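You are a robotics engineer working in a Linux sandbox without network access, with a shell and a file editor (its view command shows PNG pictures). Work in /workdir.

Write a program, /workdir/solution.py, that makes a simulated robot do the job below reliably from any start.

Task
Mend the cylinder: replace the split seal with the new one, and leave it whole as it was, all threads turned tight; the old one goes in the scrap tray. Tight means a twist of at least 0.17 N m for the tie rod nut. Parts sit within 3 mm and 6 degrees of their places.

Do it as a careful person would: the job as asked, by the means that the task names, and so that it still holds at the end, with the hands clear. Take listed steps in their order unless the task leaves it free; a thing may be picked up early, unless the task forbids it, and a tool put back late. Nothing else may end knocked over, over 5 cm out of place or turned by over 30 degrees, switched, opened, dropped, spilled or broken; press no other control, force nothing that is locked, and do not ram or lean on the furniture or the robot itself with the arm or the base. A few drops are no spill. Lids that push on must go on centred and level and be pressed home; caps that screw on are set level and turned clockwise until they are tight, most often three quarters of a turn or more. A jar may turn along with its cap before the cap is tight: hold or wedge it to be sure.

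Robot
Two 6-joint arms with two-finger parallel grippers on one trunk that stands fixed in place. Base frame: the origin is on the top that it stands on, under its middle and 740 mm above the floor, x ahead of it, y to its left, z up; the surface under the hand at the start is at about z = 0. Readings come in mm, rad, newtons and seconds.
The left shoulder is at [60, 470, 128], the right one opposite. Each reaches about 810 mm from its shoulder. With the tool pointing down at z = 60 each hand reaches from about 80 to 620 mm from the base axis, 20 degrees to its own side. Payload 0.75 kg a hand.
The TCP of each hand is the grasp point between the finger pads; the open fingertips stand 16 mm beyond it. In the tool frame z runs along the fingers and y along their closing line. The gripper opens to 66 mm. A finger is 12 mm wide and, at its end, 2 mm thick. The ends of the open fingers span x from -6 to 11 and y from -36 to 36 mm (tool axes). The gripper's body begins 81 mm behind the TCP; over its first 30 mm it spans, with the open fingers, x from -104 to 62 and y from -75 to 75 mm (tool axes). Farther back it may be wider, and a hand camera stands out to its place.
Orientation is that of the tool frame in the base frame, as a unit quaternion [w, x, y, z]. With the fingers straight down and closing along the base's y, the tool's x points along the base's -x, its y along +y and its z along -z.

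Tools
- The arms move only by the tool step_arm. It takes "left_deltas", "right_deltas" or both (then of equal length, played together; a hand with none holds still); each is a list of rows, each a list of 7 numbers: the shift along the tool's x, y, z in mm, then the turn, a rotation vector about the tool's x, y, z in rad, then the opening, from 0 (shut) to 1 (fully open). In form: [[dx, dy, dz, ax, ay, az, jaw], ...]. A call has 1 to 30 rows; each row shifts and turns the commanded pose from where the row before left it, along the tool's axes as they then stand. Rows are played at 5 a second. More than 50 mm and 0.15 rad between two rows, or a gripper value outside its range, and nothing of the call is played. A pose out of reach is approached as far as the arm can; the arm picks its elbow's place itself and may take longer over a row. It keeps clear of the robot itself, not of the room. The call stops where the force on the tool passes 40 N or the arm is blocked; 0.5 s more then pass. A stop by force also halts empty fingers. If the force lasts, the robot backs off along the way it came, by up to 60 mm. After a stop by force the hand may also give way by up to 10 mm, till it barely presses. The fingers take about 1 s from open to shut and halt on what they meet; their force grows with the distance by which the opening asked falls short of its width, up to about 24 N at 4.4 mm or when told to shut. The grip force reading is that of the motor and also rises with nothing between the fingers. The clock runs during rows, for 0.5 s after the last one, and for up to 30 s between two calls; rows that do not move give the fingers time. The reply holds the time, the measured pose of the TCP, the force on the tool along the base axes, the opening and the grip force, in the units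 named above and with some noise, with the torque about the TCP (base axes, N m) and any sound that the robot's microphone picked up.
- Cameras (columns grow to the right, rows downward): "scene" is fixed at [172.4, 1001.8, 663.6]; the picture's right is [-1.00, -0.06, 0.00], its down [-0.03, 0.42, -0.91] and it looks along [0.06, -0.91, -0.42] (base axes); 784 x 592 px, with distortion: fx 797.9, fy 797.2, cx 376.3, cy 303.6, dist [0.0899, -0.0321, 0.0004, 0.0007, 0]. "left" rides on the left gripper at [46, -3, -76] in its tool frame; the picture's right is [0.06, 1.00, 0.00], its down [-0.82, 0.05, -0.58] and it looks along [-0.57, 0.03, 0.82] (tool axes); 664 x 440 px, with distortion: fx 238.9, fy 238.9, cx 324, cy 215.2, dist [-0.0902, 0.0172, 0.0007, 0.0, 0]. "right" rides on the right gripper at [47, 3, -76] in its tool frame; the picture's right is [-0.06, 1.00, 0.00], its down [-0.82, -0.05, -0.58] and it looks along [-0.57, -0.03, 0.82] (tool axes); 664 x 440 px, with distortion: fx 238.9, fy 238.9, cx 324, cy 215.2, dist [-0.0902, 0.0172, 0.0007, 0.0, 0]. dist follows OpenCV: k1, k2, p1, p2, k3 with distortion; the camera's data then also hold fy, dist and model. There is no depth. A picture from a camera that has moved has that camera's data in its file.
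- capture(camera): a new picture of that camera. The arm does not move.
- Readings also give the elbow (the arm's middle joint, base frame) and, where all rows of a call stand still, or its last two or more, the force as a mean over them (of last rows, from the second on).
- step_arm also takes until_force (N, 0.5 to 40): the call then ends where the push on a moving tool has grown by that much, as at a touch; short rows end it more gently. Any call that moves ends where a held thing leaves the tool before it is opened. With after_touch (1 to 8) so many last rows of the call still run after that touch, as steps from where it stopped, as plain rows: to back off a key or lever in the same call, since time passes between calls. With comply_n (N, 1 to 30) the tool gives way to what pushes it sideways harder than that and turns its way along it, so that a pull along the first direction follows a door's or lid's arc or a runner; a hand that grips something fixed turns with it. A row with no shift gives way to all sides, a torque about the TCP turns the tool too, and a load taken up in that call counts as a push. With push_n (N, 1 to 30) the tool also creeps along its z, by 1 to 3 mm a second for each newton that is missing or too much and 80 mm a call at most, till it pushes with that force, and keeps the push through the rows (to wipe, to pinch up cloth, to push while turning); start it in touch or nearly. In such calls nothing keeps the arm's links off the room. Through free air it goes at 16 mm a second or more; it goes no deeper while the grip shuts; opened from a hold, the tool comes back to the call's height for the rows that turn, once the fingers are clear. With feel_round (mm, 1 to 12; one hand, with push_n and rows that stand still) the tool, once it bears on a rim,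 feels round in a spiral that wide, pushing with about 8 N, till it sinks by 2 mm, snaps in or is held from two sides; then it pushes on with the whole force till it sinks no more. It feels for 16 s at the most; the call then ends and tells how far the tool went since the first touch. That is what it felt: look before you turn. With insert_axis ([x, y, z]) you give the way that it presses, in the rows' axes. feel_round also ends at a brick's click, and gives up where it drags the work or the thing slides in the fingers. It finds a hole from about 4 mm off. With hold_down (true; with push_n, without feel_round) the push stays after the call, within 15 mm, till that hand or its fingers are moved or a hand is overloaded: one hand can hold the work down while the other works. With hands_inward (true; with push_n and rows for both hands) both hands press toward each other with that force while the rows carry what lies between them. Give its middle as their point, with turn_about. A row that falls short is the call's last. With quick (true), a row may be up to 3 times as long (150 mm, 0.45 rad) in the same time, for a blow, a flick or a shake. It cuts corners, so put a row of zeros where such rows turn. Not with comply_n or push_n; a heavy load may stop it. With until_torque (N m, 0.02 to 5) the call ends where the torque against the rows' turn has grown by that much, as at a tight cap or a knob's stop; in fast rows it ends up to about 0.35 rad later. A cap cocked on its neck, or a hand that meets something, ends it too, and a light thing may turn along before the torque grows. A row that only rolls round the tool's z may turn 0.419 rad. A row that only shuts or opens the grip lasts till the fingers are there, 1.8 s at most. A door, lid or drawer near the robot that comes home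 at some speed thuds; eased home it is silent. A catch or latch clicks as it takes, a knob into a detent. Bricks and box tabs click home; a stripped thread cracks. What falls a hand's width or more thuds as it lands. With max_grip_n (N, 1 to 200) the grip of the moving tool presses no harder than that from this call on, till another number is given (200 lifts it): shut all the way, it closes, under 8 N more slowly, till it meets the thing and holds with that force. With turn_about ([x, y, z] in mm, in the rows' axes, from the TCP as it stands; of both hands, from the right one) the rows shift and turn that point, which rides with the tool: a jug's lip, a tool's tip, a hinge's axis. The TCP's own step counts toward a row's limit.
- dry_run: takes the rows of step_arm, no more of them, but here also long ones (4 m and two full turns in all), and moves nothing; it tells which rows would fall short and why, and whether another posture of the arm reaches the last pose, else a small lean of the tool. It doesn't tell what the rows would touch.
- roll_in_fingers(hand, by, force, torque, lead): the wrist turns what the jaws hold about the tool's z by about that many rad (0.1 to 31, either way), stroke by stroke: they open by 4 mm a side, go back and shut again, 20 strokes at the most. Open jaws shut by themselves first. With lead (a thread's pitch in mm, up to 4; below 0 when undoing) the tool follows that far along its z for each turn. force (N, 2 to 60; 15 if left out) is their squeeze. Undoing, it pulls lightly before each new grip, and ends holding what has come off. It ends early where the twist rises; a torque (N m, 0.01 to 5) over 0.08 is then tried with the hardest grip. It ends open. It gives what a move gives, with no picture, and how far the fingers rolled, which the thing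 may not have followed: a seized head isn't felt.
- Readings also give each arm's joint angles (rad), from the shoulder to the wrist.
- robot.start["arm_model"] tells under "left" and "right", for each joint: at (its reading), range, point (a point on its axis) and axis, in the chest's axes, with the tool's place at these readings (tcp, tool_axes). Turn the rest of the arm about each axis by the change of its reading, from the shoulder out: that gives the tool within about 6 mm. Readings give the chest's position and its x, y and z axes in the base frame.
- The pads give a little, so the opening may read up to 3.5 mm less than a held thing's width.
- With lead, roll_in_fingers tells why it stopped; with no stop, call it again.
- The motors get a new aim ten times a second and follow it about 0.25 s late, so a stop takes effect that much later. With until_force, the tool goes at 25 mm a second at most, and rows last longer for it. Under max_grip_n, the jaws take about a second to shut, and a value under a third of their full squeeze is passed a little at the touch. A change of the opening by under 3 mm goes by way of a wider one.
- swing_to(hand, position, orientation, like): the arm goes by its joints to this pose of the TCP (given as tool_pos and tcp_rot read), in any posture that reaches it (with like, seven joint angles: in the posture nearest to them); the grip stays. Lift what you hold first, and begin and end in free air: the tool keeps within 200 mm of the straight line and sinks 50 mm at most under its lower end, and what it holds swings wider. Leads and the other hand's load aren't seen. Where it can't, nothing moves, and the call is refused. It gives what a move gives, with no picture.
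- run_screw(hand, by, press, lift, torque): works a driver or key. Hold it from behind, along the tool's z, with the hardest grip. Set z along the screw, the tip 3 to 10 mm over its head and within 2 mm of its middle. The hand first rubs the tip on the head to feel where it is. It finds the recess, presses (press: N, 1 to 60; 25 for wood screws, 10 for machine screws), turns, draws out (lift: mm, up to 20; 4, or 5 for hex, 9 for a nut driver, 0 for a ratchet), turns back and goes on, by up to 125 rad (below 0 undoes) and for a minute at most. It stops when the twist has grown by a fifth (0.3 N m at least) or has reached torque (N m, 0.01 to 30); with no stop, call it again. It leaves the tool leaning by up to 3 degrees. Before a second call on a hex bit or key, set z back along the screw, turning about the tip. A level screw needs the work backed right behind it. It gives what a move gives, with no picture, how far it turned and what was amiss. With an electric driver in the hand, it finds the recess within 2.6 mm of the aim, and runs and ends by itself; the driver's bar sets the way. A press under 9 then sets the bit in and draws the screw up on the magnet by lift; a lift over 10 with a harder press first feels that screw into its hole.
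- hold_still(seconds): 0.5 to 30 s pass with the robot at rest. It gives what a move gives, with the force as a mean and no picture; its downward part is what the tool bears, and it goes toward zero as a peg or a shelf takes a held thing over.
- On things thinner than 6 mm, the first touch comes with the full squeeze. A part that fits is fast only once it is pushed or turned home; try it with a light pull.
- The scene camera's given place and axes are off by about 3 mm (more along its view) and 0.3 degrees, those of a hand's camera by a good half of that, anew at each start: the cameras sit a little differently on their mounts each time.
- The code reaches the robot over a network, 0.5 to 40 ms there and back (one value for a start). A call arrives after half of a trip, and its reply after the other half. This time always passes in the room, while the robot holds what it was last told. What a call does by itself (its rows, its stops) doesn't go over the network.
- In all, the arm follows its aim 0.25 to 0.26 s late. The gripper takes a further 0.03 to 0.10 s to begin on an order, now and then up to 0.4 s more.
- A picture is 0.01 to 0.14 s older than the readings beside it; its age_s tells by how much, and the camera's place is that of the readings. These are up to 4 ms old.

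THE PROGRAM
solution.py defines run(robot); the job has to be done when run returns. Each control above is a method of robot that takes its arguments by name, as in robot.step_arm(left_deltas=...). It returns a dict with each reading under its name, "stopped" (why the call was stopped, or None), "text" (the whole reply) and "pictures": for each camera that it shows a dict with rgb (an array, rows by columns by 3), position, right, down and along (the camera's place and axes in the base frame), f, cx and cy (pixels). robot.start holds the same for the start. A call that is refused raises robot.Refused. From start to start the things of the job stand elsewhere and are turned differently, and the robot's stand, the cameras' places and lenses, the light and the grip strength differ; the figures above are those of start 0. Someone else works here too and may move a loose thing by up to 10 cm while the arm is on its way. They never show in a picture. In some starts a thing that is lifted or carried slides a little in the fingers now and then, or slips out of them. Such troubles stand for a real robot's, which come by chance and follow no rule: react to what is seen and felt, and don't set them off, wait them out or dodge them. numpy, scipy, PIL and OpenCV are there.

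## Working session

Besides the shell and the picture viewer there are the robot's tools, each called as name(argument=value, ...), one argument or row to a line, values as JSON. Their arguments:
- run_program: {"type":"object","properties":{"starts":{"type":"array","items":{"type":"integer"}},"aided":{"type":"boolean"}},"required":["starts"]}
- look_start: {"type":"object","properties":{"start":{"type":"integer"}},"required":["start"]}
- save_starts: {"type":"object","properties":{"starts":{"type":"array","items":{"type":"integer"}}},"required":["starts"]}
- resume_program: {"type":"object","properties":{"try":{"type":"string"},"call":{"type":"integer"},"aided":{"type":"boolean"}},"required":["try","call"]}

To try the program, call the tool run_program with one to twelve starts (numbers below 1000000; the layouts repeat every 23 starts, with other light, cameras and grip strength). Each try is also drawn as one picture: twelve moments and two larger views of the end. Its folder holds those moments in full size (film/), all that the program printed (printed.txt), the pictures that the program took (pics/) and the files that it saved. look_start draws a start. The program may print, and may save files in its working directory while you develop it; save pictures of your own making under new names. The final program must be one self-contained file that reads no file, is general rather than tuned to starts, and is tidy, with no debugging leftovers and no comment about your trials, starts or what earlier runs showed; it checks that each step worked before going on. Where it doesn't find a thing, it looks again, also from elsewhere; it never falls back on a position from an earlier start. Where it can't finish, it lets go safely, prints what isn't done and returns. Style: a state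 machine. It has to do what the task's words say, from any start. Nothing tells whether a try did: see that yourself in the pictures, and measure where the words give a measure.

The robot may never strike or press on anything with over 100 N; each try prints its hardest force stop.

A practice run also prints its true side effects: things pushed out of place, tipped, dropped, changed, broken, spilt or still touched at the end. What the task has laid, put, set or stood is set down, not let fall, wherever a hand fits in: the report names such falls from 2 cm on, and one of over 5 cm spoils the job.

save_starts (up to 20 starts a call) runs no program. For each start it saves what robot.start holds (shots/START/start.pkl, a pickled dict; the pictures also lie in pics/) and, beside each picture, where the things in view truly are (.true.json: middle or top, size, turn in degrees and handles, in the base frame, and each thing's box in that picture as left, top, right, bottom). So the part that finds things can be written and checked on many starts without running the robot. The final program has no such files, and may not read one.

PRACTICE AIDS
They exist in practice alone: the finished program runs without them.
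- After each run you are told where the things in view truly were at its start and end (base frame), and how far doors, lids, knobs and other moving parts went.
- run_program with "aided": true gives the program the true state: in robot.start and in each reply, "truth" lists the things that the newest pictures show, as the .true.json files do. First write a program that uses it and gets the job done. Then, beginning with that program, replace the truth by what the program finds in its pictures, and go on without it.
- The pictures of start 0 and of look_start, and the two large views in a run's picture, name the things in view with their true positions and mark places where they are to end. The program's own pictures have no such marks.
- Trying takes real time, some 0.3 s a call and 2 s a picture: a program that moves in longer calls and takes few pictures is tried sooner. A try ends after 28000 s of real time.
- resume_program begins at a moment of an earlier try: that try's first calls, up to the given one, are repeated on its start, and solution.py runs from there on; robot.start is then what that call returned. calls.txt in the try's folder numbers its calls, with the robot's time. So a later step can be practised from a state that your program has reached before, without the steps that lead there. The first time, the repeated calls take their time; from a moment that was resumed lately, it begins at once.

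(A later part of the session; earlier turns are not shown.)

```bash
cd /workdir && cat src/g_cell.py
```

```text
# --------------------------------------------------------------------------------------
# The parts, and what is known of the whole work place
# --------------------------------------------------------------------------------------


@dataclass(frozen=True, eq=False)
class Kind:
    """What a sort of part looks like, how it is held and how it goes on the cylinder."""
    solids: list
    looks: tuple            # the patterns by which it is found
    corners: np.ndarray     # its outline from above
    height: float
    seat: float             # the height of its foot on the cylinder
    width: float            # the opening that is read when it is held
    opening: float          # the opening with which the fingers pass it on the cylinder
    contact: float          # the height on it at which the pads hold
    pad: tuple              # the same point in the tool's frame
    tilt: float             # the lean of the hand
    slant: float            # the hand's heading on the cylinder, give or take quarter turns; None for any
    hover: float            # how far over its seat it is free
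    gates: tuple            # how far over its seat it meets a narrow place
    rest: float = 0.0       # how far over its seat it comes to rest when it is put on
    details: tuple = ()     # further solids, which show only from as near as the fingers
    stances: tuple = ()     # how it may come to rest after a fall, other than upright


def leaning(lean, turns, middle, height):
    """Poses of a part that leans each of these ways, with its middle at a height."""
    return tuple(pose(Z * height, rot(Z * turn) @ rot(Y * lean)) @ pose(-Z * middle) for turn in np.radians(turns))


PAD = (3.5, 0, 10)
NUT_KIND = Kind(NUT, (NUT_LOOKS,), circle(11.5), 22, 132, 21.4, 28.7, 17, (0, 0, 10), 0.0, None, 34, (11,), 7, NUT_FACE,
                stances=leaning(np.pi, [0], 11, 11) + leaning(np.pi / 2, range(0, 360, 30), 11, 11)
                + leaning(0.93, range(0, 360, 30), 11, 12.8))
HEAD_KIND = Kind(HEAD, (HEAD_LOOKS,), box(50, 50, 24), 40, 110, 29.6, 42, 32, PAD, 0.25, None, 84, (64, 49, 28.5))
BARREL_KIND = Kind(BARREL, (BARREL_LOOKS, LYING_BARREL_LOOKS), circle(28.5), 80, 34, 55.3, 66, 62, PAD, 0.15, 0.0, 163,
                   (140, 72, 30), stances=leaning(np.pi / 2, range(0, 180, 15), 40, 28))
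NEW_SEAL_KIND, OLD_SEAL_KIND = (
    Kind(solids, (looks,), circle(24.5), 14, 50, 47.2, 54, 11, (3, 0, 11), 0.97, np.pi / 4, 138, (124, 64, 15),
         stances=leaning(0.28, range(0, 360, 45), 7, 13.5))
    for solids, looks in ((NEW_SEAL, NEW_SEAL_LOOKS), (OLD_SEAL, OLD_SEAL_LOOKS)))
WHOLE = (BASE + placed(BARREL, pose(Z * BARREL_KIND.seat)) + placed(HEAD, pose(Z * HEAD_KIND.seat))
         + [solid for corner in TIE_RODS for solid in placed(NUT, pose([*corner, NUT_KIND.seat]))])
FIXED_HULLS = (column(box(60, 80), 13), column(box(38, 54), 34), column(box(32, 32), 146), column(circle(8), 174))
HULLS_OVER_HEAD = (column(circle(14), 150), FIXED_HULLS[3], *(column(circle(3) + corner, 142) for corner in TIE_RODS))
MAST_HULLS = (column(circle(50), 110), column(box(80, 28, at=(-76, 0)), 440))
TRAY_HULL, TRAY_HOLLOW = column(box(66, 56), 22), column(box(58, 48), 22)
TRAY_FLOOR, PLATE_TOP, HEAD_TOP = 4.0, 10.0, 132.5
PITCH, THREAD = 1.25, 7.0       # of the nuts: rise per turn, and rise until they are off
OVER_ROD = 205.0                # the height of the tool at which the fingers pass over the piston rod
SEATED = 2.5                    # the most that a part on its seat may seem to stand over it
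LEAN_BACK, LEAN_ON = -0.6, 0.97  # how far a hand at the bench can lean each way: a quarter turn in all


def fallen(T):
    return T[2, 2] < 0.7


def lying(T):
    return abs(T[2, 2]) < 0.7


def azimuth(T):
    """The way that the top of a lying part points."""
    return float(np.arctan2(T[1, 2], T[0, 2]))


def askew(T, heading):
    """How far a lying part turns when fingers with this heading shut on its sides or on its ends."""
    return wrapped(4 * (heading - azimuth(T))) / 4 if lying(T) else 0.0


class Where(Enum):
    MOUNTED = auto()
    HELD = auto()
    ON_BENCH = auto()
    SCRAPPED = auto()
    LOST = auto()


AT_REST = (Where.MOUNTED, Where.ON_BENCH)


class Part:
    def __init__(self, name, kind, cylinder, at=(0, 0)):
        self.name, self.kind = name, kind
        self.home = self.pose = cylinder @ pose([*at, kind.seat])
        self.where = Where.MOUNTED
        self.hull = column(kind.corners, kind.height)
        self.in_hand = None     # its pose in the tool's frame while it is held
        self.taken_at = None    # the tool's pose when it was gripped
        self.heading = None     # that of the hand that set it down
        self.port = None        # the side of the head that has the port
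        self.rounds = 0         # how often it still has to be tightened

    @property
    def rise(self):
        return self.pose[2, 3] - self.home[2, 3]

    @property
    def middle(self):
        return self.pose @ pose(Z * self.kind.height / 2)

    @property
    def clear(self):
        """How far over the grip the fingertips are clear of it."""
        return self.kind.height - self.hold(self.pose)[0] + 14

    def hold(self, place):
        """The height on it and the point of the tool at which it is held when it rests at a place."""
        return (self.kind.height / 2 + 1, PAD) if fallen(place) else (self.kind.contact, self.kind.pad)

    def grip(self, place, heading, tilt=None):
        """The tool's pose that grips the part where it rests at a place."""
        axes = hand_axes(heading, self.kind.tilt if tilt is None else tilt)
        contact, pad = self.hold(place)
        return pose(apply(place, Z * contact), axes) @ pose(-np.array(pad))

    def carried_to(self, place, heading=None):
        """The tool's pose that brings the held part to a place, turned there so that the hand has the heading."""
        tool = place @ inv(self.in_hand)
        if heading is None:
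            return tool
        return pose(place[:3, 3], rot(Z * (heading - yaw_of(tool))) @ place[:3, :3]) @ inv(self.in_hand)

    def lowered_on(self, spot, heading, tilt=None):
        """The tool's pose at which the held part touches down on a spot.

        If no tilt is given, the part stands upright, or as near to that by quarter turns as the hand can lean."""
        if tilt is None:
            x, y, z = self.in_hand[:3, 2]
            tilts = np.arctan2(-x, -z) * (abs(y) < 0.7) + np.array([0, -1, 1, -2, 2]) * np.pi / 2
            tilt = next(t for t in tilts if LEAN_BACK - 0.25 < t < LEAN_ON + 0.25)
            tilt = tilt.clip(LEAN_BACK - 0.05, LEAN_ON + 0.03)
        axes = hand_axes(heading, tilt)
        hull = apply(pose(R=axes) @ self.in_hand, self.hull)
        return pose(spot - [*hull[:, :2].mean(0), hull[:, 2].min()], axes)

    def at_rest(self, T, ground=0.0):
        """The pose in which it comes to rest from T on level ground: upright, on its side or on its top."""
        if not fallen(T):
            return upright(T, ground)
        half, lean = self.kind.height / 2, round(lean_of(T) / (np.pi / 2)) * np.pi / 2
        middle = [*apply(T, Z * half)[:2], ground + (self.kind.width / 2 if lying(T) else half)]
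        return pose(middle, rot(Z * azimuth(T)) @ rot(Y * lean)) @ pose(-Z * half)


class Cell:
    """The arms, the bench and the parts: where all is, and the moves and looks that the job is made of."""

    FLOOR, SAG = 90.0, 8.0      # how high a hand crosses the bench, and how far it and its load may hang under that

    def __init__(self, robot):
        self.robot = robot
        self.arms = [Arm(robot, side) for side in ("left", "right")]
        self.fixtures = Room()
        self.cylinder = self.tray = self.held = None
        self.parts = []

    def room(self, without=None):
        room = Room(self.fixtures.heights)
        if self.tray is not None and without is not self.tray:
            room.add(apply(self.tray, TRAY_HULL))
        for part in self.parts:
            if part is not without and part.where in AT_REST:
                room.add(apply(part.pose, part.hull))
        return room

    def surroundings(self, without=None):
        """The room without the cylinder, within which the hand works by fixed, narrow ways."""
        room = self.room(without)
        room.clear(apply(self.cylinder, column(box(62, 62), 0)))
        return room

    def room_round(self, part, place):
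        """The room for a hand that grips a part at a place: without the part and without what it rests on."""
        ground = self.ground(place)
        room = self.surroundings(part) if ground == HEAD_TOP else self.room(part)
        room.heights[room.heights <= ground + 3] = 0
        hulls = []
        if ground == HEAD_TOP:
            hulls = [apply(self.cylinder, hull) for hull in HULLS_OVER_HEAD]
            hulls += [apply(nut.pose, nut.hull) for nut in self.parts if nut is not part and nut.kind is NUT_KIND]
        elif ground == TRAY_FLOOR:
            room.clear(apply(self.tray, TRAY_HOLLOW))
            hulls = [apply(seal.pose, seal.hull) for seal in self.parts if seal.where is Where.SCRAPPED]
        for hull in hulls:
            room.add(hull)
        return room

    def map_bench(self, views):
        """Maps all that stands on the bench and has no part in the job."""
        known = [MAST_HULLS[0], apply(self.cylinder, FIXED_HULLS[0])]
        known += [apply(part.pose, part.hull) for part in self.parts if part.where is Where.ON_BENCH]
        known += [] if self.tray is None else [apply(self.tray, TRAY_HULL)]
        self.fixtures.carve(views, known)
        for hull in (*MAST_HULLS, *(apply(self.cylinder, hull) for hull in FIXED_HULLS)):
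            self.fixtures.add(hull)

    def in_tray(self, T):
        return self.tray is not None and (abs(apply(inv(self.tray), T[:3, 3])[:2]) < [55, 45]).all()

    def ground(self, T):
        """The height of the level ground under a place: the head, the base plate, the tray or the bench."""
        x, y, z = abs(apply(inv(self.cylinder), T[:3, 3]))
        if x < 50 and y < 50 and z > HEAD_TOP - 10:
            return HEAD_TOP
        if x < 60 and y < 80:
            return PLATE_TOP
        return TRAY_FLOOR if self.in_tray(T) else 0.0

    def assembly(self, without=None):
        """The solids of the cylinder as it now stands, in its own frame."""
        solids = BASE + placed(ROD, pose(Z * ROD_SEAT))
        for part in self.parts:
            if part is not without and part.where is Where.MOUNTED:
                solids = solids + placed(part.kind.solids, inv(self.cylinder) @ part.pose)
        return solids

    # Moving

    @staticmethod
    def lookout(arm, y=400, z=300):
        """A pose over the arm's own side of the bench, from which its camera looks at the middle."""
        side = np.sign(arm.chain.points[0][1])
        return pose([250, side * y, z], hand_axes(-side * np.pi / 2))

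    def hover(self, arm, y, z):
        """Takes an arm from one of its lookouts, or from where it starts, straight to another."""
        self.arm = arm
        arm.follow(arm.sweep(arm.angles, arm.posture(self.lookout(arm, y, z)), 30))

    def tour(self):
        """Leads each hand in over the middle of the bench and back, with halts for looking."""
        for arm in self.arms:
            for y, z in ((400, 300), (230, 290), (60, 280)):
                self.hover(arm, y, z)
                yield arm
            self.hover(arm, 400, 300)

    def withdraw(self, arm):
        self.arm = arm
        if np.linalg.norm(difference(self.lookout(arm), arm.tool)[:3]) > 25:
            self.travel(self.lookout(arm))

    def use(self, arm):
        """Makes this the working arm, with the other one out of its way."""
        for other in self.arms:
            if other is not arm:
                self.withdraw(other)
        self.arm = arm

    def route(self, first, goal):
        """A way for the hand from a posture up, across and down to the goal, no higher than is needed; or None."""
        arm, room, points = self.arm, self.room(), hand_points(self.arm.opening)
        if self.held:
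            points = np.vstack([points, apply(self.held.in_hand, self.held.hull)])
        try:
            ladders = [[first], [arm.posture(goal)]]
        except OutOfReach:
            return None
        start = arm.tool_at(first)
        floor, best, best_merit = min(apart(start, goal), self.FLOOR), None, 2.5
        bent = [[], []]
        for level in np.arange(min(start[2, 3], goal[2, 3]), 350, 15):
            for ladder, off_plumb in zip(ladders, bent):
                height = level - arm.tool_at(ladder[-1])[2, 3]
                if height > 3:
                    rungs, straight = arm.climb(ladder[-1], height)
                    ladder += rungs
                    off_plumb += rungs if off_plumb or not straight else []
            ups, downs = ladders
            across = arm.sweep(ups[-1], downs[-1], 30)
            tools = [arm.tool_at(angles) for angles in (ups[-1], *across)]
            tools += [between(a, b, 0.5) for a, b in zip(tools, tools[1:])]
            swept = np.vstack([apply(tool, points) for tool in tools]) - Z * self.SAG
            gap = min(room.clearance(apply(arm.tool_at(angles), points)) for angles in (*bent[0], *bent[1], ups[-1]))
            gap = min(gap, room.clearance(swept), 16)
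            merit = gap + 0.001 * min(swept[:, 2].min(), floor)
            if merit > best_merit:
                best, best_merit = ups[1:] + across + downs[-2::-1], merit
            if gap == 16 and swept[:, 2].min() >= floor:
                break
        return best

    def travel(self, goal):
        """Takes the hand to the goal: directly, or else by way of a place where it has room to turn."""
        arm = self.arm
        for stops in ([], [self.lookout(arm, 230, 290)], [self.lookout(arm)]):
            path = [arm.angles]
            for stop in (*stops, goal):
                leg = path and self.route(path[-1], stop)
                path = leg and path + leg
            if path:
                return arm.follow(path[1:])
        raise Trouble(f"the {arm.side} hand has no free way to {goal[:3, 3].round()}")

    def rise(self, height, pace=10):
        self.arm.move(raised(self.arm.tool, height), pace)

    # Holding

    def holds(self, part):
        return abs(self.arm.opening - part.kind.width) < 3.5

    def take(self, part):
        """Shuts the fingers on a part."""
        arm = self.arm
        arm.relax()
        arm.set_jaw(0)
        if not self.holds(part):
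            opening = arm.opening
            arm.set_jaw(part.kind.opening)
            raise Trouble(f"the fingers shut to {opening:.0f} mm, not on the {part.name}")
        squared = nudged(part.middle, [0, 0, 0, 0, 0, askew(part.pose, yaw_of(arm.tool))])
        part.in_hand = inv(arm.tool) @ squared @ inv(part.middle) @ part.pose
        part.in_hand[1, 3] -= apply(part.in_hand, Z * part.hold(part.pose)[0])[1]
        part.where, part.taken_at, self.held = Where.HELD, arm.tool, part

    def lose(self):
        """Gives up the held part as lost. A nut is taken to have landed on its top until it is seen otherwise."""
        part = self.held
        place = upright(self.load) @ part.kind.stances[0] if part.kind is NUT_KIND else self.load
        self.let_go(Where.LOST, place, part.kind.opening)

    def let_go(self, where, place, opening):
        part, self.held = self.held, None
        part.where, part.pose, part.heading = where, place, yaw_of(self.arm.tool)
        self.arm.relax()
        self.arm.set_jaw(opening)

    @property
    def load(self):
        """The pose of the held part."""
        return self.arm.tool @ self.held.in_hand

    @property
    def load_rise(self):
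        return self.load[2, 3] - self.held.home[2, 3]

    @property
    def load_is_over_seat(self):
        return apart(self.load, self.held.home) < 12 and not fallen(self.load)

    # Looking

    def sight(self, search=8, needed=False):
        """Takes a picture with the working hand, and corrects by it where the hand and its load are."""
        view, others = self.arm.look(), []
        if self.held:
            if not self.holds(self.held):
                raise Trouble(f"the {self.held.name} has left the fingers")
            self.see_load(view)
            others = [(self.held.kind.solids, self.load)]
        for reach in (search, 30) if needed else (search,):
            if self.arm.locate(view, self.assembly(), self.cylinder, others, reach):
                return view
        if needed:
            raise Trouble("the cylinder is not seen as it should be")
        return view

    def see_load(self, view):
        """Finds how the held part lies in the fingers, where it may slide down and swing about the pads."""
        part, tool, guess = self.held, self.arm.tool, self.load
        solids, others = [*part.kind.solids, *part.kind.details], [(self.assembly(), self.cylinder)]
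        to_nudge = np.kron(np.eye(2), tool[:3, :3])
        to_nudge[:3, 3:] = -cross_matrix(guess[:3, 3] - apply(tool, part.kind.pad)) @ tool[:3, :3]
        spread = to_nudge @ np.diag(np.square([2, 1, 3, 0.015, 0.08, 0.03])) @ to_nudge.T

        def fit(drop, swing):
            start = raised(nudged(guess, to_nudge @ [0, 0, 0, 0, swing, 0]), -drop)
            return Fit(view, solids, start, spread, others, search=6)
        best = fit(0, 0)
        if best.support < 0.72:
            slid = max((fit(drop, swing) for drop in (0, 4, 8) for swing in (0, -0.14, 0.14)), key=lambda f: f.support)
            best = slid if slid.support > best.support + 0.06 else best
        if best.support > 0.45:
            part.in_hand = inv(tool) @ best.pose

    def rod_follows(self, view):
        """Whether the piston rod has come up with the held seal."""
        others = [(self.held.kind.solids, self.load), (BASE, self.cylinder)]
        places = raised(self.cylinder, ROD_SEAT), self.load @ pose(Z * (ROD_SEAT - self.held.kind.seat))
        stayed, lifted = (Fit(view, ROD, T, [1, 1, 1, 0.01, 0.01, 0.001], others, search=3) for T in places)
        return lifted.support > stayed.support + 0.15

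    def see_mounted(self, view, part, rises):
        """Whether a part is on the cylinder, at about these heights over its seat or cocked. Notes its height."""
        others, middle = [(self.assembly(part), self.cylinder)], Z * part.kind.height / 2
        guesses = [raised(part.home, rise) for rise in rises]
        guesses += [part.home @ T for T in part.kind.stances if not fallen(T)]
        fits = [Fit(view, part.kind.solids, T, [1, 1, 3, 0.02, 0.02, 0.03], others, search=6) for T in guesses]
        fit = max(fits, key=lambda f: f.support - 0.3 * lean_of(f.pose))
        if fit.support < 0.5 or fit.count < 15:
            return False
        rise = (apply(fit.pose, middle) - apply(part.home, middle))[2]
        part.where, part.pose = Where.MOUNTED, raised(part.home, rise * (rise > SEATED))
        return True

    def see_cylinder(self, view):
        """Looks for the whole cylinder. From then on, places are reckoned from where this view shows it."""
        for score, guess in CYLINDER_LOOKS.candidates(view, X * 280, 450):
            if score > CYLINDER_LOOKS.least:
                fit = Fit(view, WHOLE, guess, [8, 8, 3, 0.004, 0.004, 0.1], search=8)
                if fit.support > 0.55:
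                    self.cylinder = upright(fit.pose)
                    view.camera = self.cylinder @ inv(fit.pose) @ view.camera
                    return True
        return False

    def see_tray(self, views, around, reach):
        found = [TRAY_LOOKS.candidates(view, around[:3, 3], reach, 1)[0] for view in views]
        score, place = max(found, key=lambda candidate: candidate[0])
        if score > TRAY_LOOKS.least:
            self.tray = place
        return score > TRAY_LOOKS.least

    def tray_is_there(self, view):
        """Whether the view shows the tray's floor all round the place of its middle."""
        floor = np.vstack([circle(radius, 24) for radius in (15, 30, 42)])
        pixels = view.project(apply(self.tray, np.c_[floor, np.full(len(floor), TRAY_FLOOR)]))
        u, v = np.round(pixels[view.shows(pixels)]).astype(int).T
        layers = colour_layers(view)
        return len(u) > 15 and layers["orange"][v, u].mean() > 0.5 and layers["bench"][v, u].mean() < 0.15

    def see_in_tray(self, view, seal):
        fit = Fit(view, [Round(24, 0, 14, ANY, "th", bore=13)], upright(seal.pose, TRAY_FLOOR),
                  [8, 8, 2, 0.03, 0.03, 0.001], search=30)
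        return fit.support > 0.45 and fit.count > 20 and self.in_tray(fit.pose)

    def see_standing(self, views, part, reach):
        """Whether a loose part is found at its place or within reach of it, a nut also on the head. Notes where.

        The outline of a nut or of a fallen part is easily mistaken, so that its colours have to agree as well."""
        fit = self.fit_standing(views[-1], part, part.pose) if part.where is Where.ON_BENCH else None
        if not fit or fit.support < 0.55:
            areas = [(upright(part.pose)[:3, 3], reach)]
            if part.kind is NUT_KIND and part.where is Where.LOST:
                areas.append((apply(self.cylinder, Z * HEAD_TOP), 45))
            finds = [(self.fit_standing(view, part, place), score) for view in views for looks in part.kind.looks
                     for area in areas for score, place in looks.candidates(view, *area, 8) if score > looks.least]
            finds = [(fit.support - (1.1 - score) / 2 * (part.kind is NUT_KIND or fallen(fit.pose)), fit)
                     for fit, score in finds if fit]
            merit, fit = max(finds, key=lambda find: find[0], default=(0, None))
            if merit < 0.55:
                return False
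        turn = wrapped(4 * (yaw_of(fit.pose) - yaw_of(part.pose))) / 4 * (part.kind is HEAD_KIND)
        standing = pose(fit.pose[:3, 3], rot(Z * (yaw_of(part.pose) + turn)))
        part.pose, part.where = fit.pose if fallen(fit.pose) else standing, Where.ON_BENCH
        if part.kind is HEAD_KIND:
            self.see_port(fit.view, part)
        return True

    def could_show(self, view, part, place):
        """Whether a part at a place would be near enough to be told, in plain sight and not where another one is."""
        eye, middle = view.camera[:3, 3], place @ pose(Z * part.kind.height / 2)
        near = part.kind.width * view.focal[0] > 11 * np.linalg.norm(middle[:3, 3] - eye)
        taken = [other.middle for other in self.parts if other is not part and other.where in AT_REST]
        return near and not self.fixtures.hides(middle[:3, 3], eye) and all(apart(T, middle) > 14 for T in taken)

    def fit_standing(self, view, part, guess):
        """The best fit of a part that rests near a guessed place, or None."""
        kind, others, ground = part.kind, [(self.assembly(), self.cylinder)], self.ground(guess)

        def fitted(T):
            turn = 0.2 if fallen(T) else 0.12 if kind is HEAD_KIND else 0.001
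            lean = 0.15 if ground == HEAD_TOP and fallen(T) else 0.015
            return Fit(view, kind.solids, T, [5, 5, 2.5, lean, lean, turn], others, search=14)

        def credit(fit):
            """Of stances that look alike, the one taken so far wins, and else one on its foot or on its side."""
            axis = fit.pose[:3, 2]
            unlikely = fallen(fit.pose) and abs(axis[2]) > 0.3
            return fit.support + (0.08 if axis @ part.pose[:3, 2] > 0.9 else -0.1 * unlikely)
        if not self.could_show(view, part, guess):
            return None
        best = fitted(part.at_rest(guess, ground))
        if best.support < 0.65 or kind is NUT_KIND and (best.support < 0.88 or part.where is Where.LOST):
            under = pose([*apply(best.pose if best.support > 0.4 else guess, Z * kind.height / 2)[:2], ground])
            best = max(best, *(fitted(under @ T) for T in (pose(R=rot(Z * yaw_of(guess))), *kind.stances)), key=credit)
        return best if best.count >= 16 and self.could_show(view, part, best.pose) else None

    @staticmethod
    def see_port(view, head):
        """Tells the four sides of the head apart by the blue collar of its port."""
        blue, shares = colour_layers(view)["blue"], []
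        collar = np.mgrid[46:52, -7:8:2, 14:22:2].reshape(3, -1).T
        for side in range(4):
            pixels = view.project(apply(head.pose @ pose(R=rot(Z * side * np.pi / 2)), collar))
            u, v = np.round(pixels[view.shows(pixels)]).astype(int).T
            shares.append(blue[v, u].sum() / len(collar))
        side = int(np.argmax(shares))
        if shares[side] > 0.12 and sorted(shares)[-2] < 0.04:
            head.port = side if head.port is None else head.port
            head.pose = head.pose @ pose(R=rot(Z * (side - head.port) * np.pi / 2))
```

```bash
cd /workdir && cp -r src /tmp/src_035 && cat tools/edit.py && cat dev/hook.py && cat src/d_arm.py
```

```text
def sub(path,old,new):
    s=open(path).read(); assert s.count(old)==1,(path,old[:70],s.count(old)); open(path,'w').write(s.replace(old,new))
def between(path,a,b,new):
    s=open(path).read(); assert s.count(a)==1,(path,a,s.count(a)); i=s.index(a); j=s.index(b,i) if b else len(s); open(path,'w').write(s[:i]+new+s[j:])
g='/workdir/src/g_cell.py'; h='/workdir/src/h_plan.py'; j='/workdir/src/i_job.py'; d='/workdir/src/d_arm.py'
import pickle, os, sys, time, types, io
np.set_printoptions(suppress=True,linewidth=220,precision=1)
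LOG=open('log.txt','w',buffering=1)
def log(*a): print(*a,file=LOG)
DEG=np.array([1,1,1,57.3,57.3,57.3])
RESUME=None
class Spy:
    def __init__(s,robot,n=0): s.r=robot; s.n=n; s.start=robot.start; s.Refused=robot.Refused; s.truth=robot.start.get('truth'); s.t=0; s.calls=open('replies.txt','w',buffering=1); s.pic=None
    def __getattr__(s,k):
        if k.startswith('__'): raise AttributeError(k)
        def f(**kw):
            s.n+=1; r=getattr(s.r,k)(**kw)
            if k=='capture': s.truth=r.get('truth'); s.pic=r['pictures'][kw['camera']]
            s.t=r.get('time_s',s.t); side='left' if 'left_deltas' in kw or kw.get('hand')=='left' else 'right'
            extra=[l for l in r['text'].split('\n') if not l.startswith(('left_','right_','chest','time_s','left joints','right joints','stops so far'))]
            if k!='capture' and extra: log('   !',s.n,[e[:150] for e in extra])
            print(s.n,s.t,k,{a:(b if not a.endswith('deltas') else len(b)) for a,b in kw.items()},side,*([r.get(side+x) for x in ('_tool_pos','_ft_force','_moment','_width','_grasp_force')] if k!='capture' else []),file=s.calls)
            return r
        return f
    def true(s,name,near=None):
        L=[t for t in s.truth or [] if name in t['name'] and 'centre' in t]
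        if near is not None: L=sorted(L,key=lambda t:np.linalg.norm(np.array(t['centre'])-near))[:1]
        return [(t['centre'][:2],t['foot_top_z'],t['yaw'],t['tilt']) for t in L]
KINDS={k:v for k,v in list(globals().items()) if k.endswith('_KIND')}
def register():
    G=register.__globals__
    class M(types.ModuleType):
        def __getattr__(s,k):
            try: return G[k]
            except KeyError: raise AttributeError(k)
    sys.modules[G['__name__']]=M(G['__name__'])
class P(pickle.Pickler):
    def persistent_id(s,o):
        if isinstance(o,Spy): return 'robot'
        if isinstance(o,Kind): return next(k for k,v in KINDS.items() if v is o)
        if isinstance(o,Enum): return f'{type(o).__name__}.{o.name}'
class U(pickle.Unpickler):
    def persistent_load(s,k): return R if k=='robot' else eval(k)
    def find_class(s,m,n): return globals()[n] if n in ('Job','Cell','Planner','Part','Arm','Chain','PoseError','Room') else super().find_class(m,n)
def dump(o,name):
    import gzip
    with gzip.open(name,'wb',1) as f: P(f).dump(o)
def undump(name):
    import gzip
    return U(gzip.open(name,'rb')).load()
def tname(p): return p.name if p.kind is not NUT_KIND else 'nut'
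def wrap(cls,name):
    def deco(f):
        old=getattr(cls,name); setattr(cls,name,lambda *a,**k: f(old,*a,**k))
    return deco
def shift(cell): return getattr(cell,'shift',np.zeros(3))
def world(cell,T): return np.r_[T[:3,3]+shift(cell),np.degrees([yaw_of(T),lean_of(T)])]
@wrap(Job,'step')
def _(old,job,state):
    for a in job.cell.arms: a.reply=None
    job.cell.fixtures.field=None
    dump((job,state),f'state{R.n}.pkl') if state is not State.CHOOSE else None
    if state is not State.CHOOSE: log(f'== {state.name} {job.part and job.part.name} call {R.n} t {R.t} cpu {time.process_time():.0f}')
    n=len(job.failures); new=old(job,state)
    if len(job.failures)>n: log('   FAILED ->',new.name)
    return new
_print=print
def print(*a,**k):
    if 'file' not in k: _print('   PRINT',*a,file=LOG)
    _print(*a,**k)
@wrap(Cell,'see_cylinder')
def _(old,cell,view):
    ok=old(cell,view); t=R.true('piston rod')
    if ok and t: cell.shift=np.r_[np.array(t[0][0])-cell.cylinder[:2,3],0]
    log('  cylinder',ok and cell.cylinder[:3,3],ok and np.degrees(yaw_of(cell.cylinder)),t); return ok
FITS=[]
_Fit=Fit.__init__
def _init(s,*a,**k): _Fit(s,*a,**k); FITS.append(s)
Fit.__init__=_init
def fits():
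    r=' '.join(f'{f.support:.2f}/{f.count}' for f in FITS) if len(FITS)<5 else ' '.join(f'{f.support*100:.0f}' for f in FITS[:-1])+f' {FITS[-1].support:.2f}/{FITS[-1].count}'; FITS.clear(); return r
@wrap(Cell,'sight')
def _(old,cell,*a,**k):
    t=cell.arm.tool; FITS.clear(); p=cell.held; h=p and p.in_hand
    try: return old(cell,*a,**k)
    finally:
        a_=cell.arm
        log('  sight',R.n,a_.side[0],fits(),'fix',difference(a_.tool,t)*DEG,'at',a_.tool[:3,3]+shift(cell),*(('load',world(cell,cell.load),'slid',difference(p.in_hand,h)*DEG,R.true(tname(p),cell.load[:3,3])) if p else ()))
        pic=dict(R.pic); pic['rgb']=cv2.imencode('.png',np.asarray(pic['rgb']))[1]
        pickle.dump((pic,a_.tool@a_.mount,a_.tool,a_.opening,cell.cylinder,[(q.name,q.where.name,q.pose if q is not p else cell.load) for q in cell.parts],R.truth),open(f'view{R.n}.pkl','wb'))
@wrap(Cell,'see_standing')
def _(old,cell,views,part,reach):
    FITS.clear(); ok=old(cell,views,part,reach); log('  standing',part.name,ok,fits(),world(cell,part.pose),R.true(tname(part),part.pose[:3,3]),part.port); return ok
@wrap(Cell,'see_mounted')
def _(old,cell,view,part,*a):
    FITS.clear(); r=old(cell,view,part,*a); FF=FITS[:]; log('  mounted',part.name,fits(),r,'rise %.1f'%part.rise,difference(max(FF,key=lambda f:f.support).pose,part.home)*DEG,R.true(tname(part),part.home[:3,3]),R.true('piston rod')); return r
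@wrap(Cell,'see_tray')
def _(old,cell,*a):
    ok=old(cell,*a); log('  tray',ok,ok and world(cell,cell.tray),R.true('tray')); return ok
@wrap(Cell,'see_in_tray')
def _(old,cell,*a):
    FITS.clear(); ok=old(cell,*a); log('  in tray',ok,fits(),R.true('split'),R.true('tray')); return ok
@wrap(Cell,'travel')
def _(old,cell,goal):
    n=R.n; old(cell,goal); log('  travel',cell.arm.side[0],n,R.n,goal[:3,3]+shift(cell),'heading %.0f'%np.degrees(yaw_of(goal)),'q',np.round(cell.arm.angles,2).tolist(),'miss',difference(cell.arm.tool,goal)[:3])
@wrap(Arm,'settle')
def _(old,arm,goal,point=(0,0,0),*a,**k):
    n=R.n; ok=old(arm,goal,point,*a,**k); log('  settle',ok,R.n-n,difference(arm.tool@pose(point),goal@pose(point))*DEG); return ok
@wrap(Arm,'move')
def _(old,arm,goal,*a,**k):
    try: old(arm,goal,*a,**k)
    finally:
        if k.get('touching'): log('  move',R.n,'z %.1f'%goal[2,3],'miss',difference(arm.tool,goal)*DEG,'F',arm.force)
@wrap(Arm,'roll')
def _(old,arm,angle,*a,**k):
    r=old(arm,angle,*a,**k)
    if arm.jaw==0: log('  roll',R.n,'%.2f %.2f M %.2f w %.1f g %.1f'%(angle,r,arm.moment[2],arm.opening,arm.grip_force),arm.tool[:3,3])
    return r
@wrap(Cell,'take')
def _(old,cell,part):
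    try: old(cell,part)
    finally: log('  take',R.n,cell.arm.opening,cell.arm.grip_force,part.in_hand is not None and apply(part.in_hand,Z*part.kind.contact))
@wrap(Arm,'read')
def _(old,arm,reply):
    arm.grip_force=float(reply[arm.side+'_grasp_force']); arm.reply=reply; return old(arm,reply)
Job.distrust_grip=False; Job.vain_searches=0
def run(robot):
    global R
    register()
    if 'left' in robot.start.get('pictures',{}) and 'right' in robot.start.get('pictures',{}):
        R=Spy(robot); Job(R).run()
    else:
        name,n,*stop=next(l for l in open('/workdir/dev/resume.txt') if l.split()[0].split('start')[-1]==os.getcwd().split('start')[-1]).split(); R=Spy(robot,int(n)); job,state=undump(f'/workdir/runs/{name}/state{n}.pkl')
        for _ in range(job.STEPS):
            state=job.step(state)
            if state is State.DONE or stop and state.name==stop[0] and stop[1] in job.part.name: break
    log('END',R.n,R.t,time.process_time())
# --------------------------------------------------------------------------------------
# One arm: its kinematics, the error of its readings, and motion that allows for friction
# --------------------------------------------------------------------------------------

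DOWN = np.diag([-1.0, 1.0, -1.0])
FULL_OPENING = 66.0


def hand_axes(heading, tilt=0.0):
    """The tool pointing down, then leant by tilt so that it points toward the heading."""
    return rot(Z * heading) @ rot(-Y * tilt) @ DOWN


class Chain:
    """The arm's joints, from the model that the robot gives."""

    def __init__(self, start, side):
        model = start["arm_model"][side]
        self.used = [i for i, axis in enumerate(model["axis"]) if np.linalg.norm(axis) > 0.5]
        chest = pose(start["chest position"], nearest_rotation(np.array(start["chest axes"]).T))
        self.rest = np.array(model["at"])[self.used]
        self.limits = np.array(model["range"])[self.used]
        self.points = apply(chest, np.array(model["point"])[self.used])
        self.axes = unit(np.array(model["axis"])[self.used]) @ chest[:3, :3].T
        self.tool = chest @ pose(model["tcp"], nearest_rotation(np.array(model["tool_axes"]).T))

    def forward(self, angles):
        """The tool's pose and the Jacobian."""
        T, axes, points = np.eye(4), [], []
        for axis, point, turn in zip(self.axes, self.points, angles - self.rest):
            axes.append(T[:3, :3] @ axis)
            points.append(apply(T, point))
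            R = rot(axis * turn)
            T = T @ pose(point - R @ point, R)
        T, axes = T @ self.tool, np.array(axes)
        return T, np.hstack([np.cross(axes, T[:3, 3] - np.array(points)), axes]).T

    def inverse(self, goal, angles):
        """The joint angles for a pose, near the given ones; None if it is out of reach."""
        scale = np.array([1, 1, 1, 200, 200, 200])
        for _ in range(40):
            T, J = self.forward(angles)
            miss, J = difference(goal, T) * scale, J * scale[:, None]
            if abs(miss).max() < 0.01:
                within = (angles > self.limits[:, 0] + 0.03) & (angles < self.limits[:, 1] - 0.03)
                return angles if within.all() else None
            step = np.linalg.solve(J.T @ J + 4 * np.eye(6), J.T @ miss)
            angles = angles + step * min(1, 0.4 / abs(step).max())
        return None


class PoseError:
    """A Kalman filter for the step from the tool's pose as read to its true pose.

    Its state: joint offsets, joint sag under gravity, a shift of the world, a shift of the tool, and
    a remainder that wanders as the arm moves."""

    SPREAD = np.r_[0.012, 0.012, 0.015, 0.03, 0.03, 0.04, [0.01] * 6, 7, 7, 2, 0.003, 0.003, 0.01,
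                   0.7, 0.7, 0.7, 0.003, 0.003, 0.003]
    REMAINDER = np.array([0.8, 0.8, 0.8, 0.006, 0.006, 0.006])

    def __init__(self, chain):
        self.chain = chain
        self.state = np.zeros(30)
        self.covariance = np.diag(np.r_[self.SPREAD, self.REMAINDER] ** 2)

    def design(self, angles):
        T, J = self.chain.forward(angles)
        weight_at = T[:3, :3] @ [-15, 0, -110]
        levers = J.T @ np.r_[-Z, np.cross(weight_at, -Z)]
        world, tool = np.eye(6), np.kron(np.eye(2), T[:3, :3])
        world[:3, 3:] = -cross_matrix(T[:3, 3] - [250, 0, 0])
        return np.hstack([J, J * levers / [400, 400, 300, 60, 60, 15], world, tool, np.eye(6)])

    def at(self, angles):
        return self.design(angles) @ self.state

    def doubt(self, angles):
        H = self.design(angles)
        return H @ self.covariance @ H.T

    def wander(self, distance):
        kept = np.exp(-distance / 500 - 0.01)
        self.state[24:] *= kept
        self.covariance[24:] *= kept
        self.covariance[:, 24:] *= kept
        self.covariance[24:, 24:] += np.diag((1 - kept ** 2) * self.REMAINDER ** 2)

    def learn(self, angles, change, covariance):
        """Takes in that the error at these angles is now known to differ by change, with this covariance."""
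        H, before = self.design(angles), self.doubt(angles)
        gain = self.covariance @ H.T @ np.linalg.inv(before)
        self.state += gain @ change
        self.covariance += gain @ (covariance - before) @ gain.T


class Trouble(Exception):
    """A step did not work out."""


class OutOfReach(Trouble):
    pass


class Arm:
    PLAY = np.array([3.2, 15.0, 8.5, 3.0, 5.0, 3.0]) / 1000     # how far a command leads a moving joint
    STICK = np.array([4.5, 21.0, 12.0, 5.5, 8.0, 5.0]) / 1000   # the lead at which a joint breaks loose
    JERK = np.array([1.0, 3.5, 1.6, 2.0, 2.5, 2.0]) / 1000      # how far off it then comes to rest

    def __init__(self, robot, side):
        self.robot, self.side = robot, side
        self.chain = Chain(robot.start, side)
        self.sense = np.sign(self.chain.axes[0][2])     # the left arm's joints count the other way
        self.error = PoseError(self.chain)
        self.angles = self.chain.rest
        self.lead = np.zeros(6)
        self.read(robot.start)
        self.jaw = min(self.opening, FULL_OPENING)
        self.mount = inv(self.tool) @ View(robot.start["pictures"][side]).reported

    def read(self, reply):
        side, before = self.side, self.angles
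        told = pose(reply[side + "_tool_pos"], quaternion_axes(reply[side + "_tcp_rot"]))
        angles = np.array(reply[side + "_joint angles"])[self.chain.used]
        T, J = self.chain.forward(angles)
        weights = np.array([0.05] * 3 + [0.0008] * 3) ** -2.0
        self.angles = angles + np.linalg.solve((J.T * weights) @ J + np.eye(6) / 0.0006 ** 2,
                                               J.T @ (weights * difference(told, T)))
        self.opening = float(reply[side + "_width"])
        self.force, self.moment = np.array(reply[side + "_ft_force"]), np.array(reply[side + "_moment"])
        self.stopped = reply.get("stopped")
        self.error.wander(abs(self.angles - before) @ [400, 400, 300, 200, 200, 60])
        return self.angles - before

    @property
    def tool(self):
        """The best estimate of the tool's true pose."""
        return self.tool_at(self.angles)

    @property
    def twist(self):
        """The last joint's angle, clockwise as the hand sees it."""
        return self.angles[5] * self.sense

    def bearing(self, T):
        """The heading from the shoulder to a place."""
        return float(np.arctan2(*(T[:2, 3] - self.chain.points[0][:2])[::-1]))

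    def angles_for(self, goal, near):
        for _ in range(2):
            near = self.chain.inverse(nudged(goal, -self.error.at(near)), near)
            if near is None:
                raise OutOfReach(f"the {self.side} hand cannot reach {goal[:3, 3].round()}")
        return near

    def climb(self, angles, height):
        """Joint angles that take the tool straight up from a posture, or else by the shoulder alone.

        Tells also whether the way is straight."""
        try:
            path = self.line(angles, raised(self.tool_at(angles), height), 20)
            if path[-1][2] > 0.5:
                return path, True
        except OutOfReach:
            pass
        return [angles + np.eye(6)[1] * height / self.chain.forward(angles)[1][2, 1]], False

    def rows(self, commands):
        """The rows that take the command through these joint angles."""
        poses = [self.chain.forward(angles)[0] for angles in (self.angles + self.lead, *commands)]
        changes = [inv(before) @ after for before, after in zip(poses, poses[1:])]
        return [[*T[:3, 3], *rot_log(T[:3, :3]), self.jaw / FULL_OPENING] for T in changes]

    def play(self, path, touching=False):
        """Moves through a list of joint angles, each command leading its joint by the play.

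        In free air, a joint that has slid some way shows anew where its friction lies."""
        previous, lead, run, commands = self.angles, self.lead, np.zeros(6), []
        for angles in path:
            step = np.where(abs(angles - previous) > 0.0002, angles - previous, 0)
            way = np.sign(step)
            lead = np.where(way != 0, way * np.maximum(way * lead, self.PLAY), lead)
            run = np.where(run * way < 0, 0, run) + step
            previous = previous + step
            commands.append(previous + lead)
        self.send(self.rows(commands))
        lead, sliding = commands[-1] - self.angles, np.sign(run) * self.PLAY
        if not touching:
            blend = sliding + 0.5 * (lead - sliding).clip(-self.PLAY, self.PLAY)
            lead = np.where(abs(run) > 2 * self.PLAY, blend, lead).clip(-self.STICK, self.STICK)
        self.lead = lead * (not self.stopped)
        if self.stopped:
            raise Trouble(self.stopped)

    def send(self, rows, **options):
        rows = [[float(value) for value in row] for row in rows]
        return self.read(self.robot.step_arm(**{self.side + "_deltas": rows}, **options))

    def posture(self, goal):
        """Joint angles for a pose, elbow up and wrist bent down."""
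        shoulder = self.chain.points[0]
        bearing = np.arctan2(*(goal[:2, 3] - 230 * goal[:2, 2] - shoulder[:2])[::-1])
        twist = wrapped(bearing - yaw_of(goal))
        angles = np.array([bearing * self.sense, 0.2, 1.7, 0, 1.2, twist * self.sense])
        seed = self.chain.forward(angles)[0]
        for share in (0.5, 1):
            angles = self.angles_for(between(seed, goal, share), angles)
        if angles[4] < 0.2 or not 0.45 < angles[2] < 2.95:
            raise OutOfReach(f"the {self.side} arm is ill placed at {goal[:3, 3].round()}")
        return angles

    def tool_at(self, angles):
        return nudged(self.chain.forward(angles)[0], self.error.at(angles))

    def line(self, angles, goal, pace):
        """Joint angles along the straight line from these to a pose, pace millimetres apart."""
        here, path = self.tool_at(angles), [angles]
        step = difference(goal, here)
        count = int(max(np.linalg.norm(step[:3]) / pace, np.linalg.norm(step[3:]) / 0.1)) + 1
        for k in range(1, count + 1):
            path.append(self.angles_for(between(here, goal, k / count), path[-1]))
        return path[1:]

    def sweep(self, first, last, pace):
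        """Joint angles from one posture to another, all joints moving evenly."""
        speeds = [self.chain.forward(angles)[1] @ (last - first) for angles in (first, (first + last) / 2, last)]
        count = int(max(max(np.linalg.norm(v[:3]) / pace, np.linalg.norm(v[3:]) / 0.1) for v in speeds)) + 1
        return list(np.linspace(first, last, count + 1)[1:])

    def follow(self, path, touching=False):
        """Plays a path of any length."""
        path = path + path[-1:]
        for k in range(0, len(path), 30):
            self.play(path[k:k + 30], touching)

    def move(self, goal, pace, touching=False):
        self.follow(self.line(self.angles, goal, pace), touching)

    def settle(self, goal, point=(0, 0, 0), within=(0.6, 0.6, 2.5), angle=0.015, tries=6):
        """Creeps to the goal, until the given point of the tool is within the given misses."""
        allowed = np.r_[within, angle, angle, angle]
        for _ in range(tries):
            tool = self.tool
            miss = difference(goal @ pose(point), tool @ pose(point))
            if (abs(miss) < allowed).all():
                return True
            J = self.chain.forward(self.angles)[1]
            J[:3] -= cross_matrix(tool[:3, :3] @ np.asarray(point, float)) @ J[3:]
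            step = self.gentlest_step(J / allowed[:, None], miss / allowed)
            self.play([self.angles + step * share for share in (0.7, 1, 1)])
        return False

    def gentlest_step(self, J, miss):
        """Of all sets of joints to move, the one that should leave the least miss; reversals are rough."""
        best, best_cost = None, np.inf
        for choice in range(1, 64):
            joints = [j for j in range(6) if choice >> j & 1]
            step = np.zeros(6)
            step[joints] = np.linalg.lstsq(J[:, joints], miss, rcond=None)[0]
            roughness = (step != 0) * (0.6 * self.JERK + 0.05 * abs(np.sign(step) * self.PLAY - self.lead))
            cost = np.sum((miss - J @ step) ** 2) + np.sum((J * roughness) ** 2)
            if cost < best_cost:
                best, best_cost = step, cost
        return best

    def relax(self, goal=None):
        """Takes the lead off the joints, so that they creep toward the goal or not at all."""
        angles = self.angles if goal is None else self.angles_for(goal, self.angles)
        self.send(self.rows([angles]))
        self.lead = angles - self.angles

    def set_jaw(self, opening):
        self.jaw = min(opening, FULL_OPENING)
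        self.lead = self.lead - self.send([[0, 0, 0, 0, 0, 0, self.jaw / FULL_OPENING]])

    def roll(self, angle, pause=0, **options):
        """Turns the last joint alone, clockwise for a positive angle, then rests some rows. Tells how far it went."""
        count, jaw = int(abs(angle) / 0.41) + 1, self.jaw / FULL_OPENING
        moved = self.send([[0, 0, 0, 0, 0, angle / count, jaw]] * count + [[0] * 6 + [jaw]] * pause, **options)
        self.lead = np.r_[self.lead[:5] - moved[:5], np.sign(moved[5]) * self.PLAY[5]] * (not self.stopped)
        return abs(moved[5])

    def look(self):
        view = View(self.robot.capture(camera=self.side)["pictures"][self.side])
        self.place_view(view)
        return view

    def place_view(self, view):
        tool = self.tool
        view.camera = tool @ self.mount
        Fingers(self.opening).hide(view, tool)

    def calibrate(self, view):
        """Finds where the camera sits on the hand from the outline of the open fingers."""
        view.camera, view.hidden[:] = self.mount, 0
        fit = Fit(view, [Fingers(self.opening)], np.eye(4), [2.5] * 3 + [0.003] * 3, search=12)
        if fit.support > 0.6:
            self.mount = inv(fit.pose) @ self.mount
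        self.place_view(view)
        return fit.support > 0.6

    def locate(self, view, solids, T, others=(), search=8):
        """Corrects the tool's pose by a fixed body in the view. Gives the fit, or None if it is not seen."""
        to_body = -np.eye(6)
        to_body[:3, 3:] = cross_matrix(T[:3, 3] - self.tool[:3, 3])
        fit = Fit(view, solids, T, to_body @ self.error.doubt(self.angles) @ to_body.T, others, search)
        if fit.support < 0.5 or fit.count < 40:
            return None
        to_tool = np.linalg.inv(to_body)
        change = difference(T @ inv(fit.pose) @ self.tool, self.tool)
        self.error.learn(self.angles, change, to_tool @ np.linalg.inv(fit.information) @ to_tool.T)
        self.place_view(view)
        return fit
```

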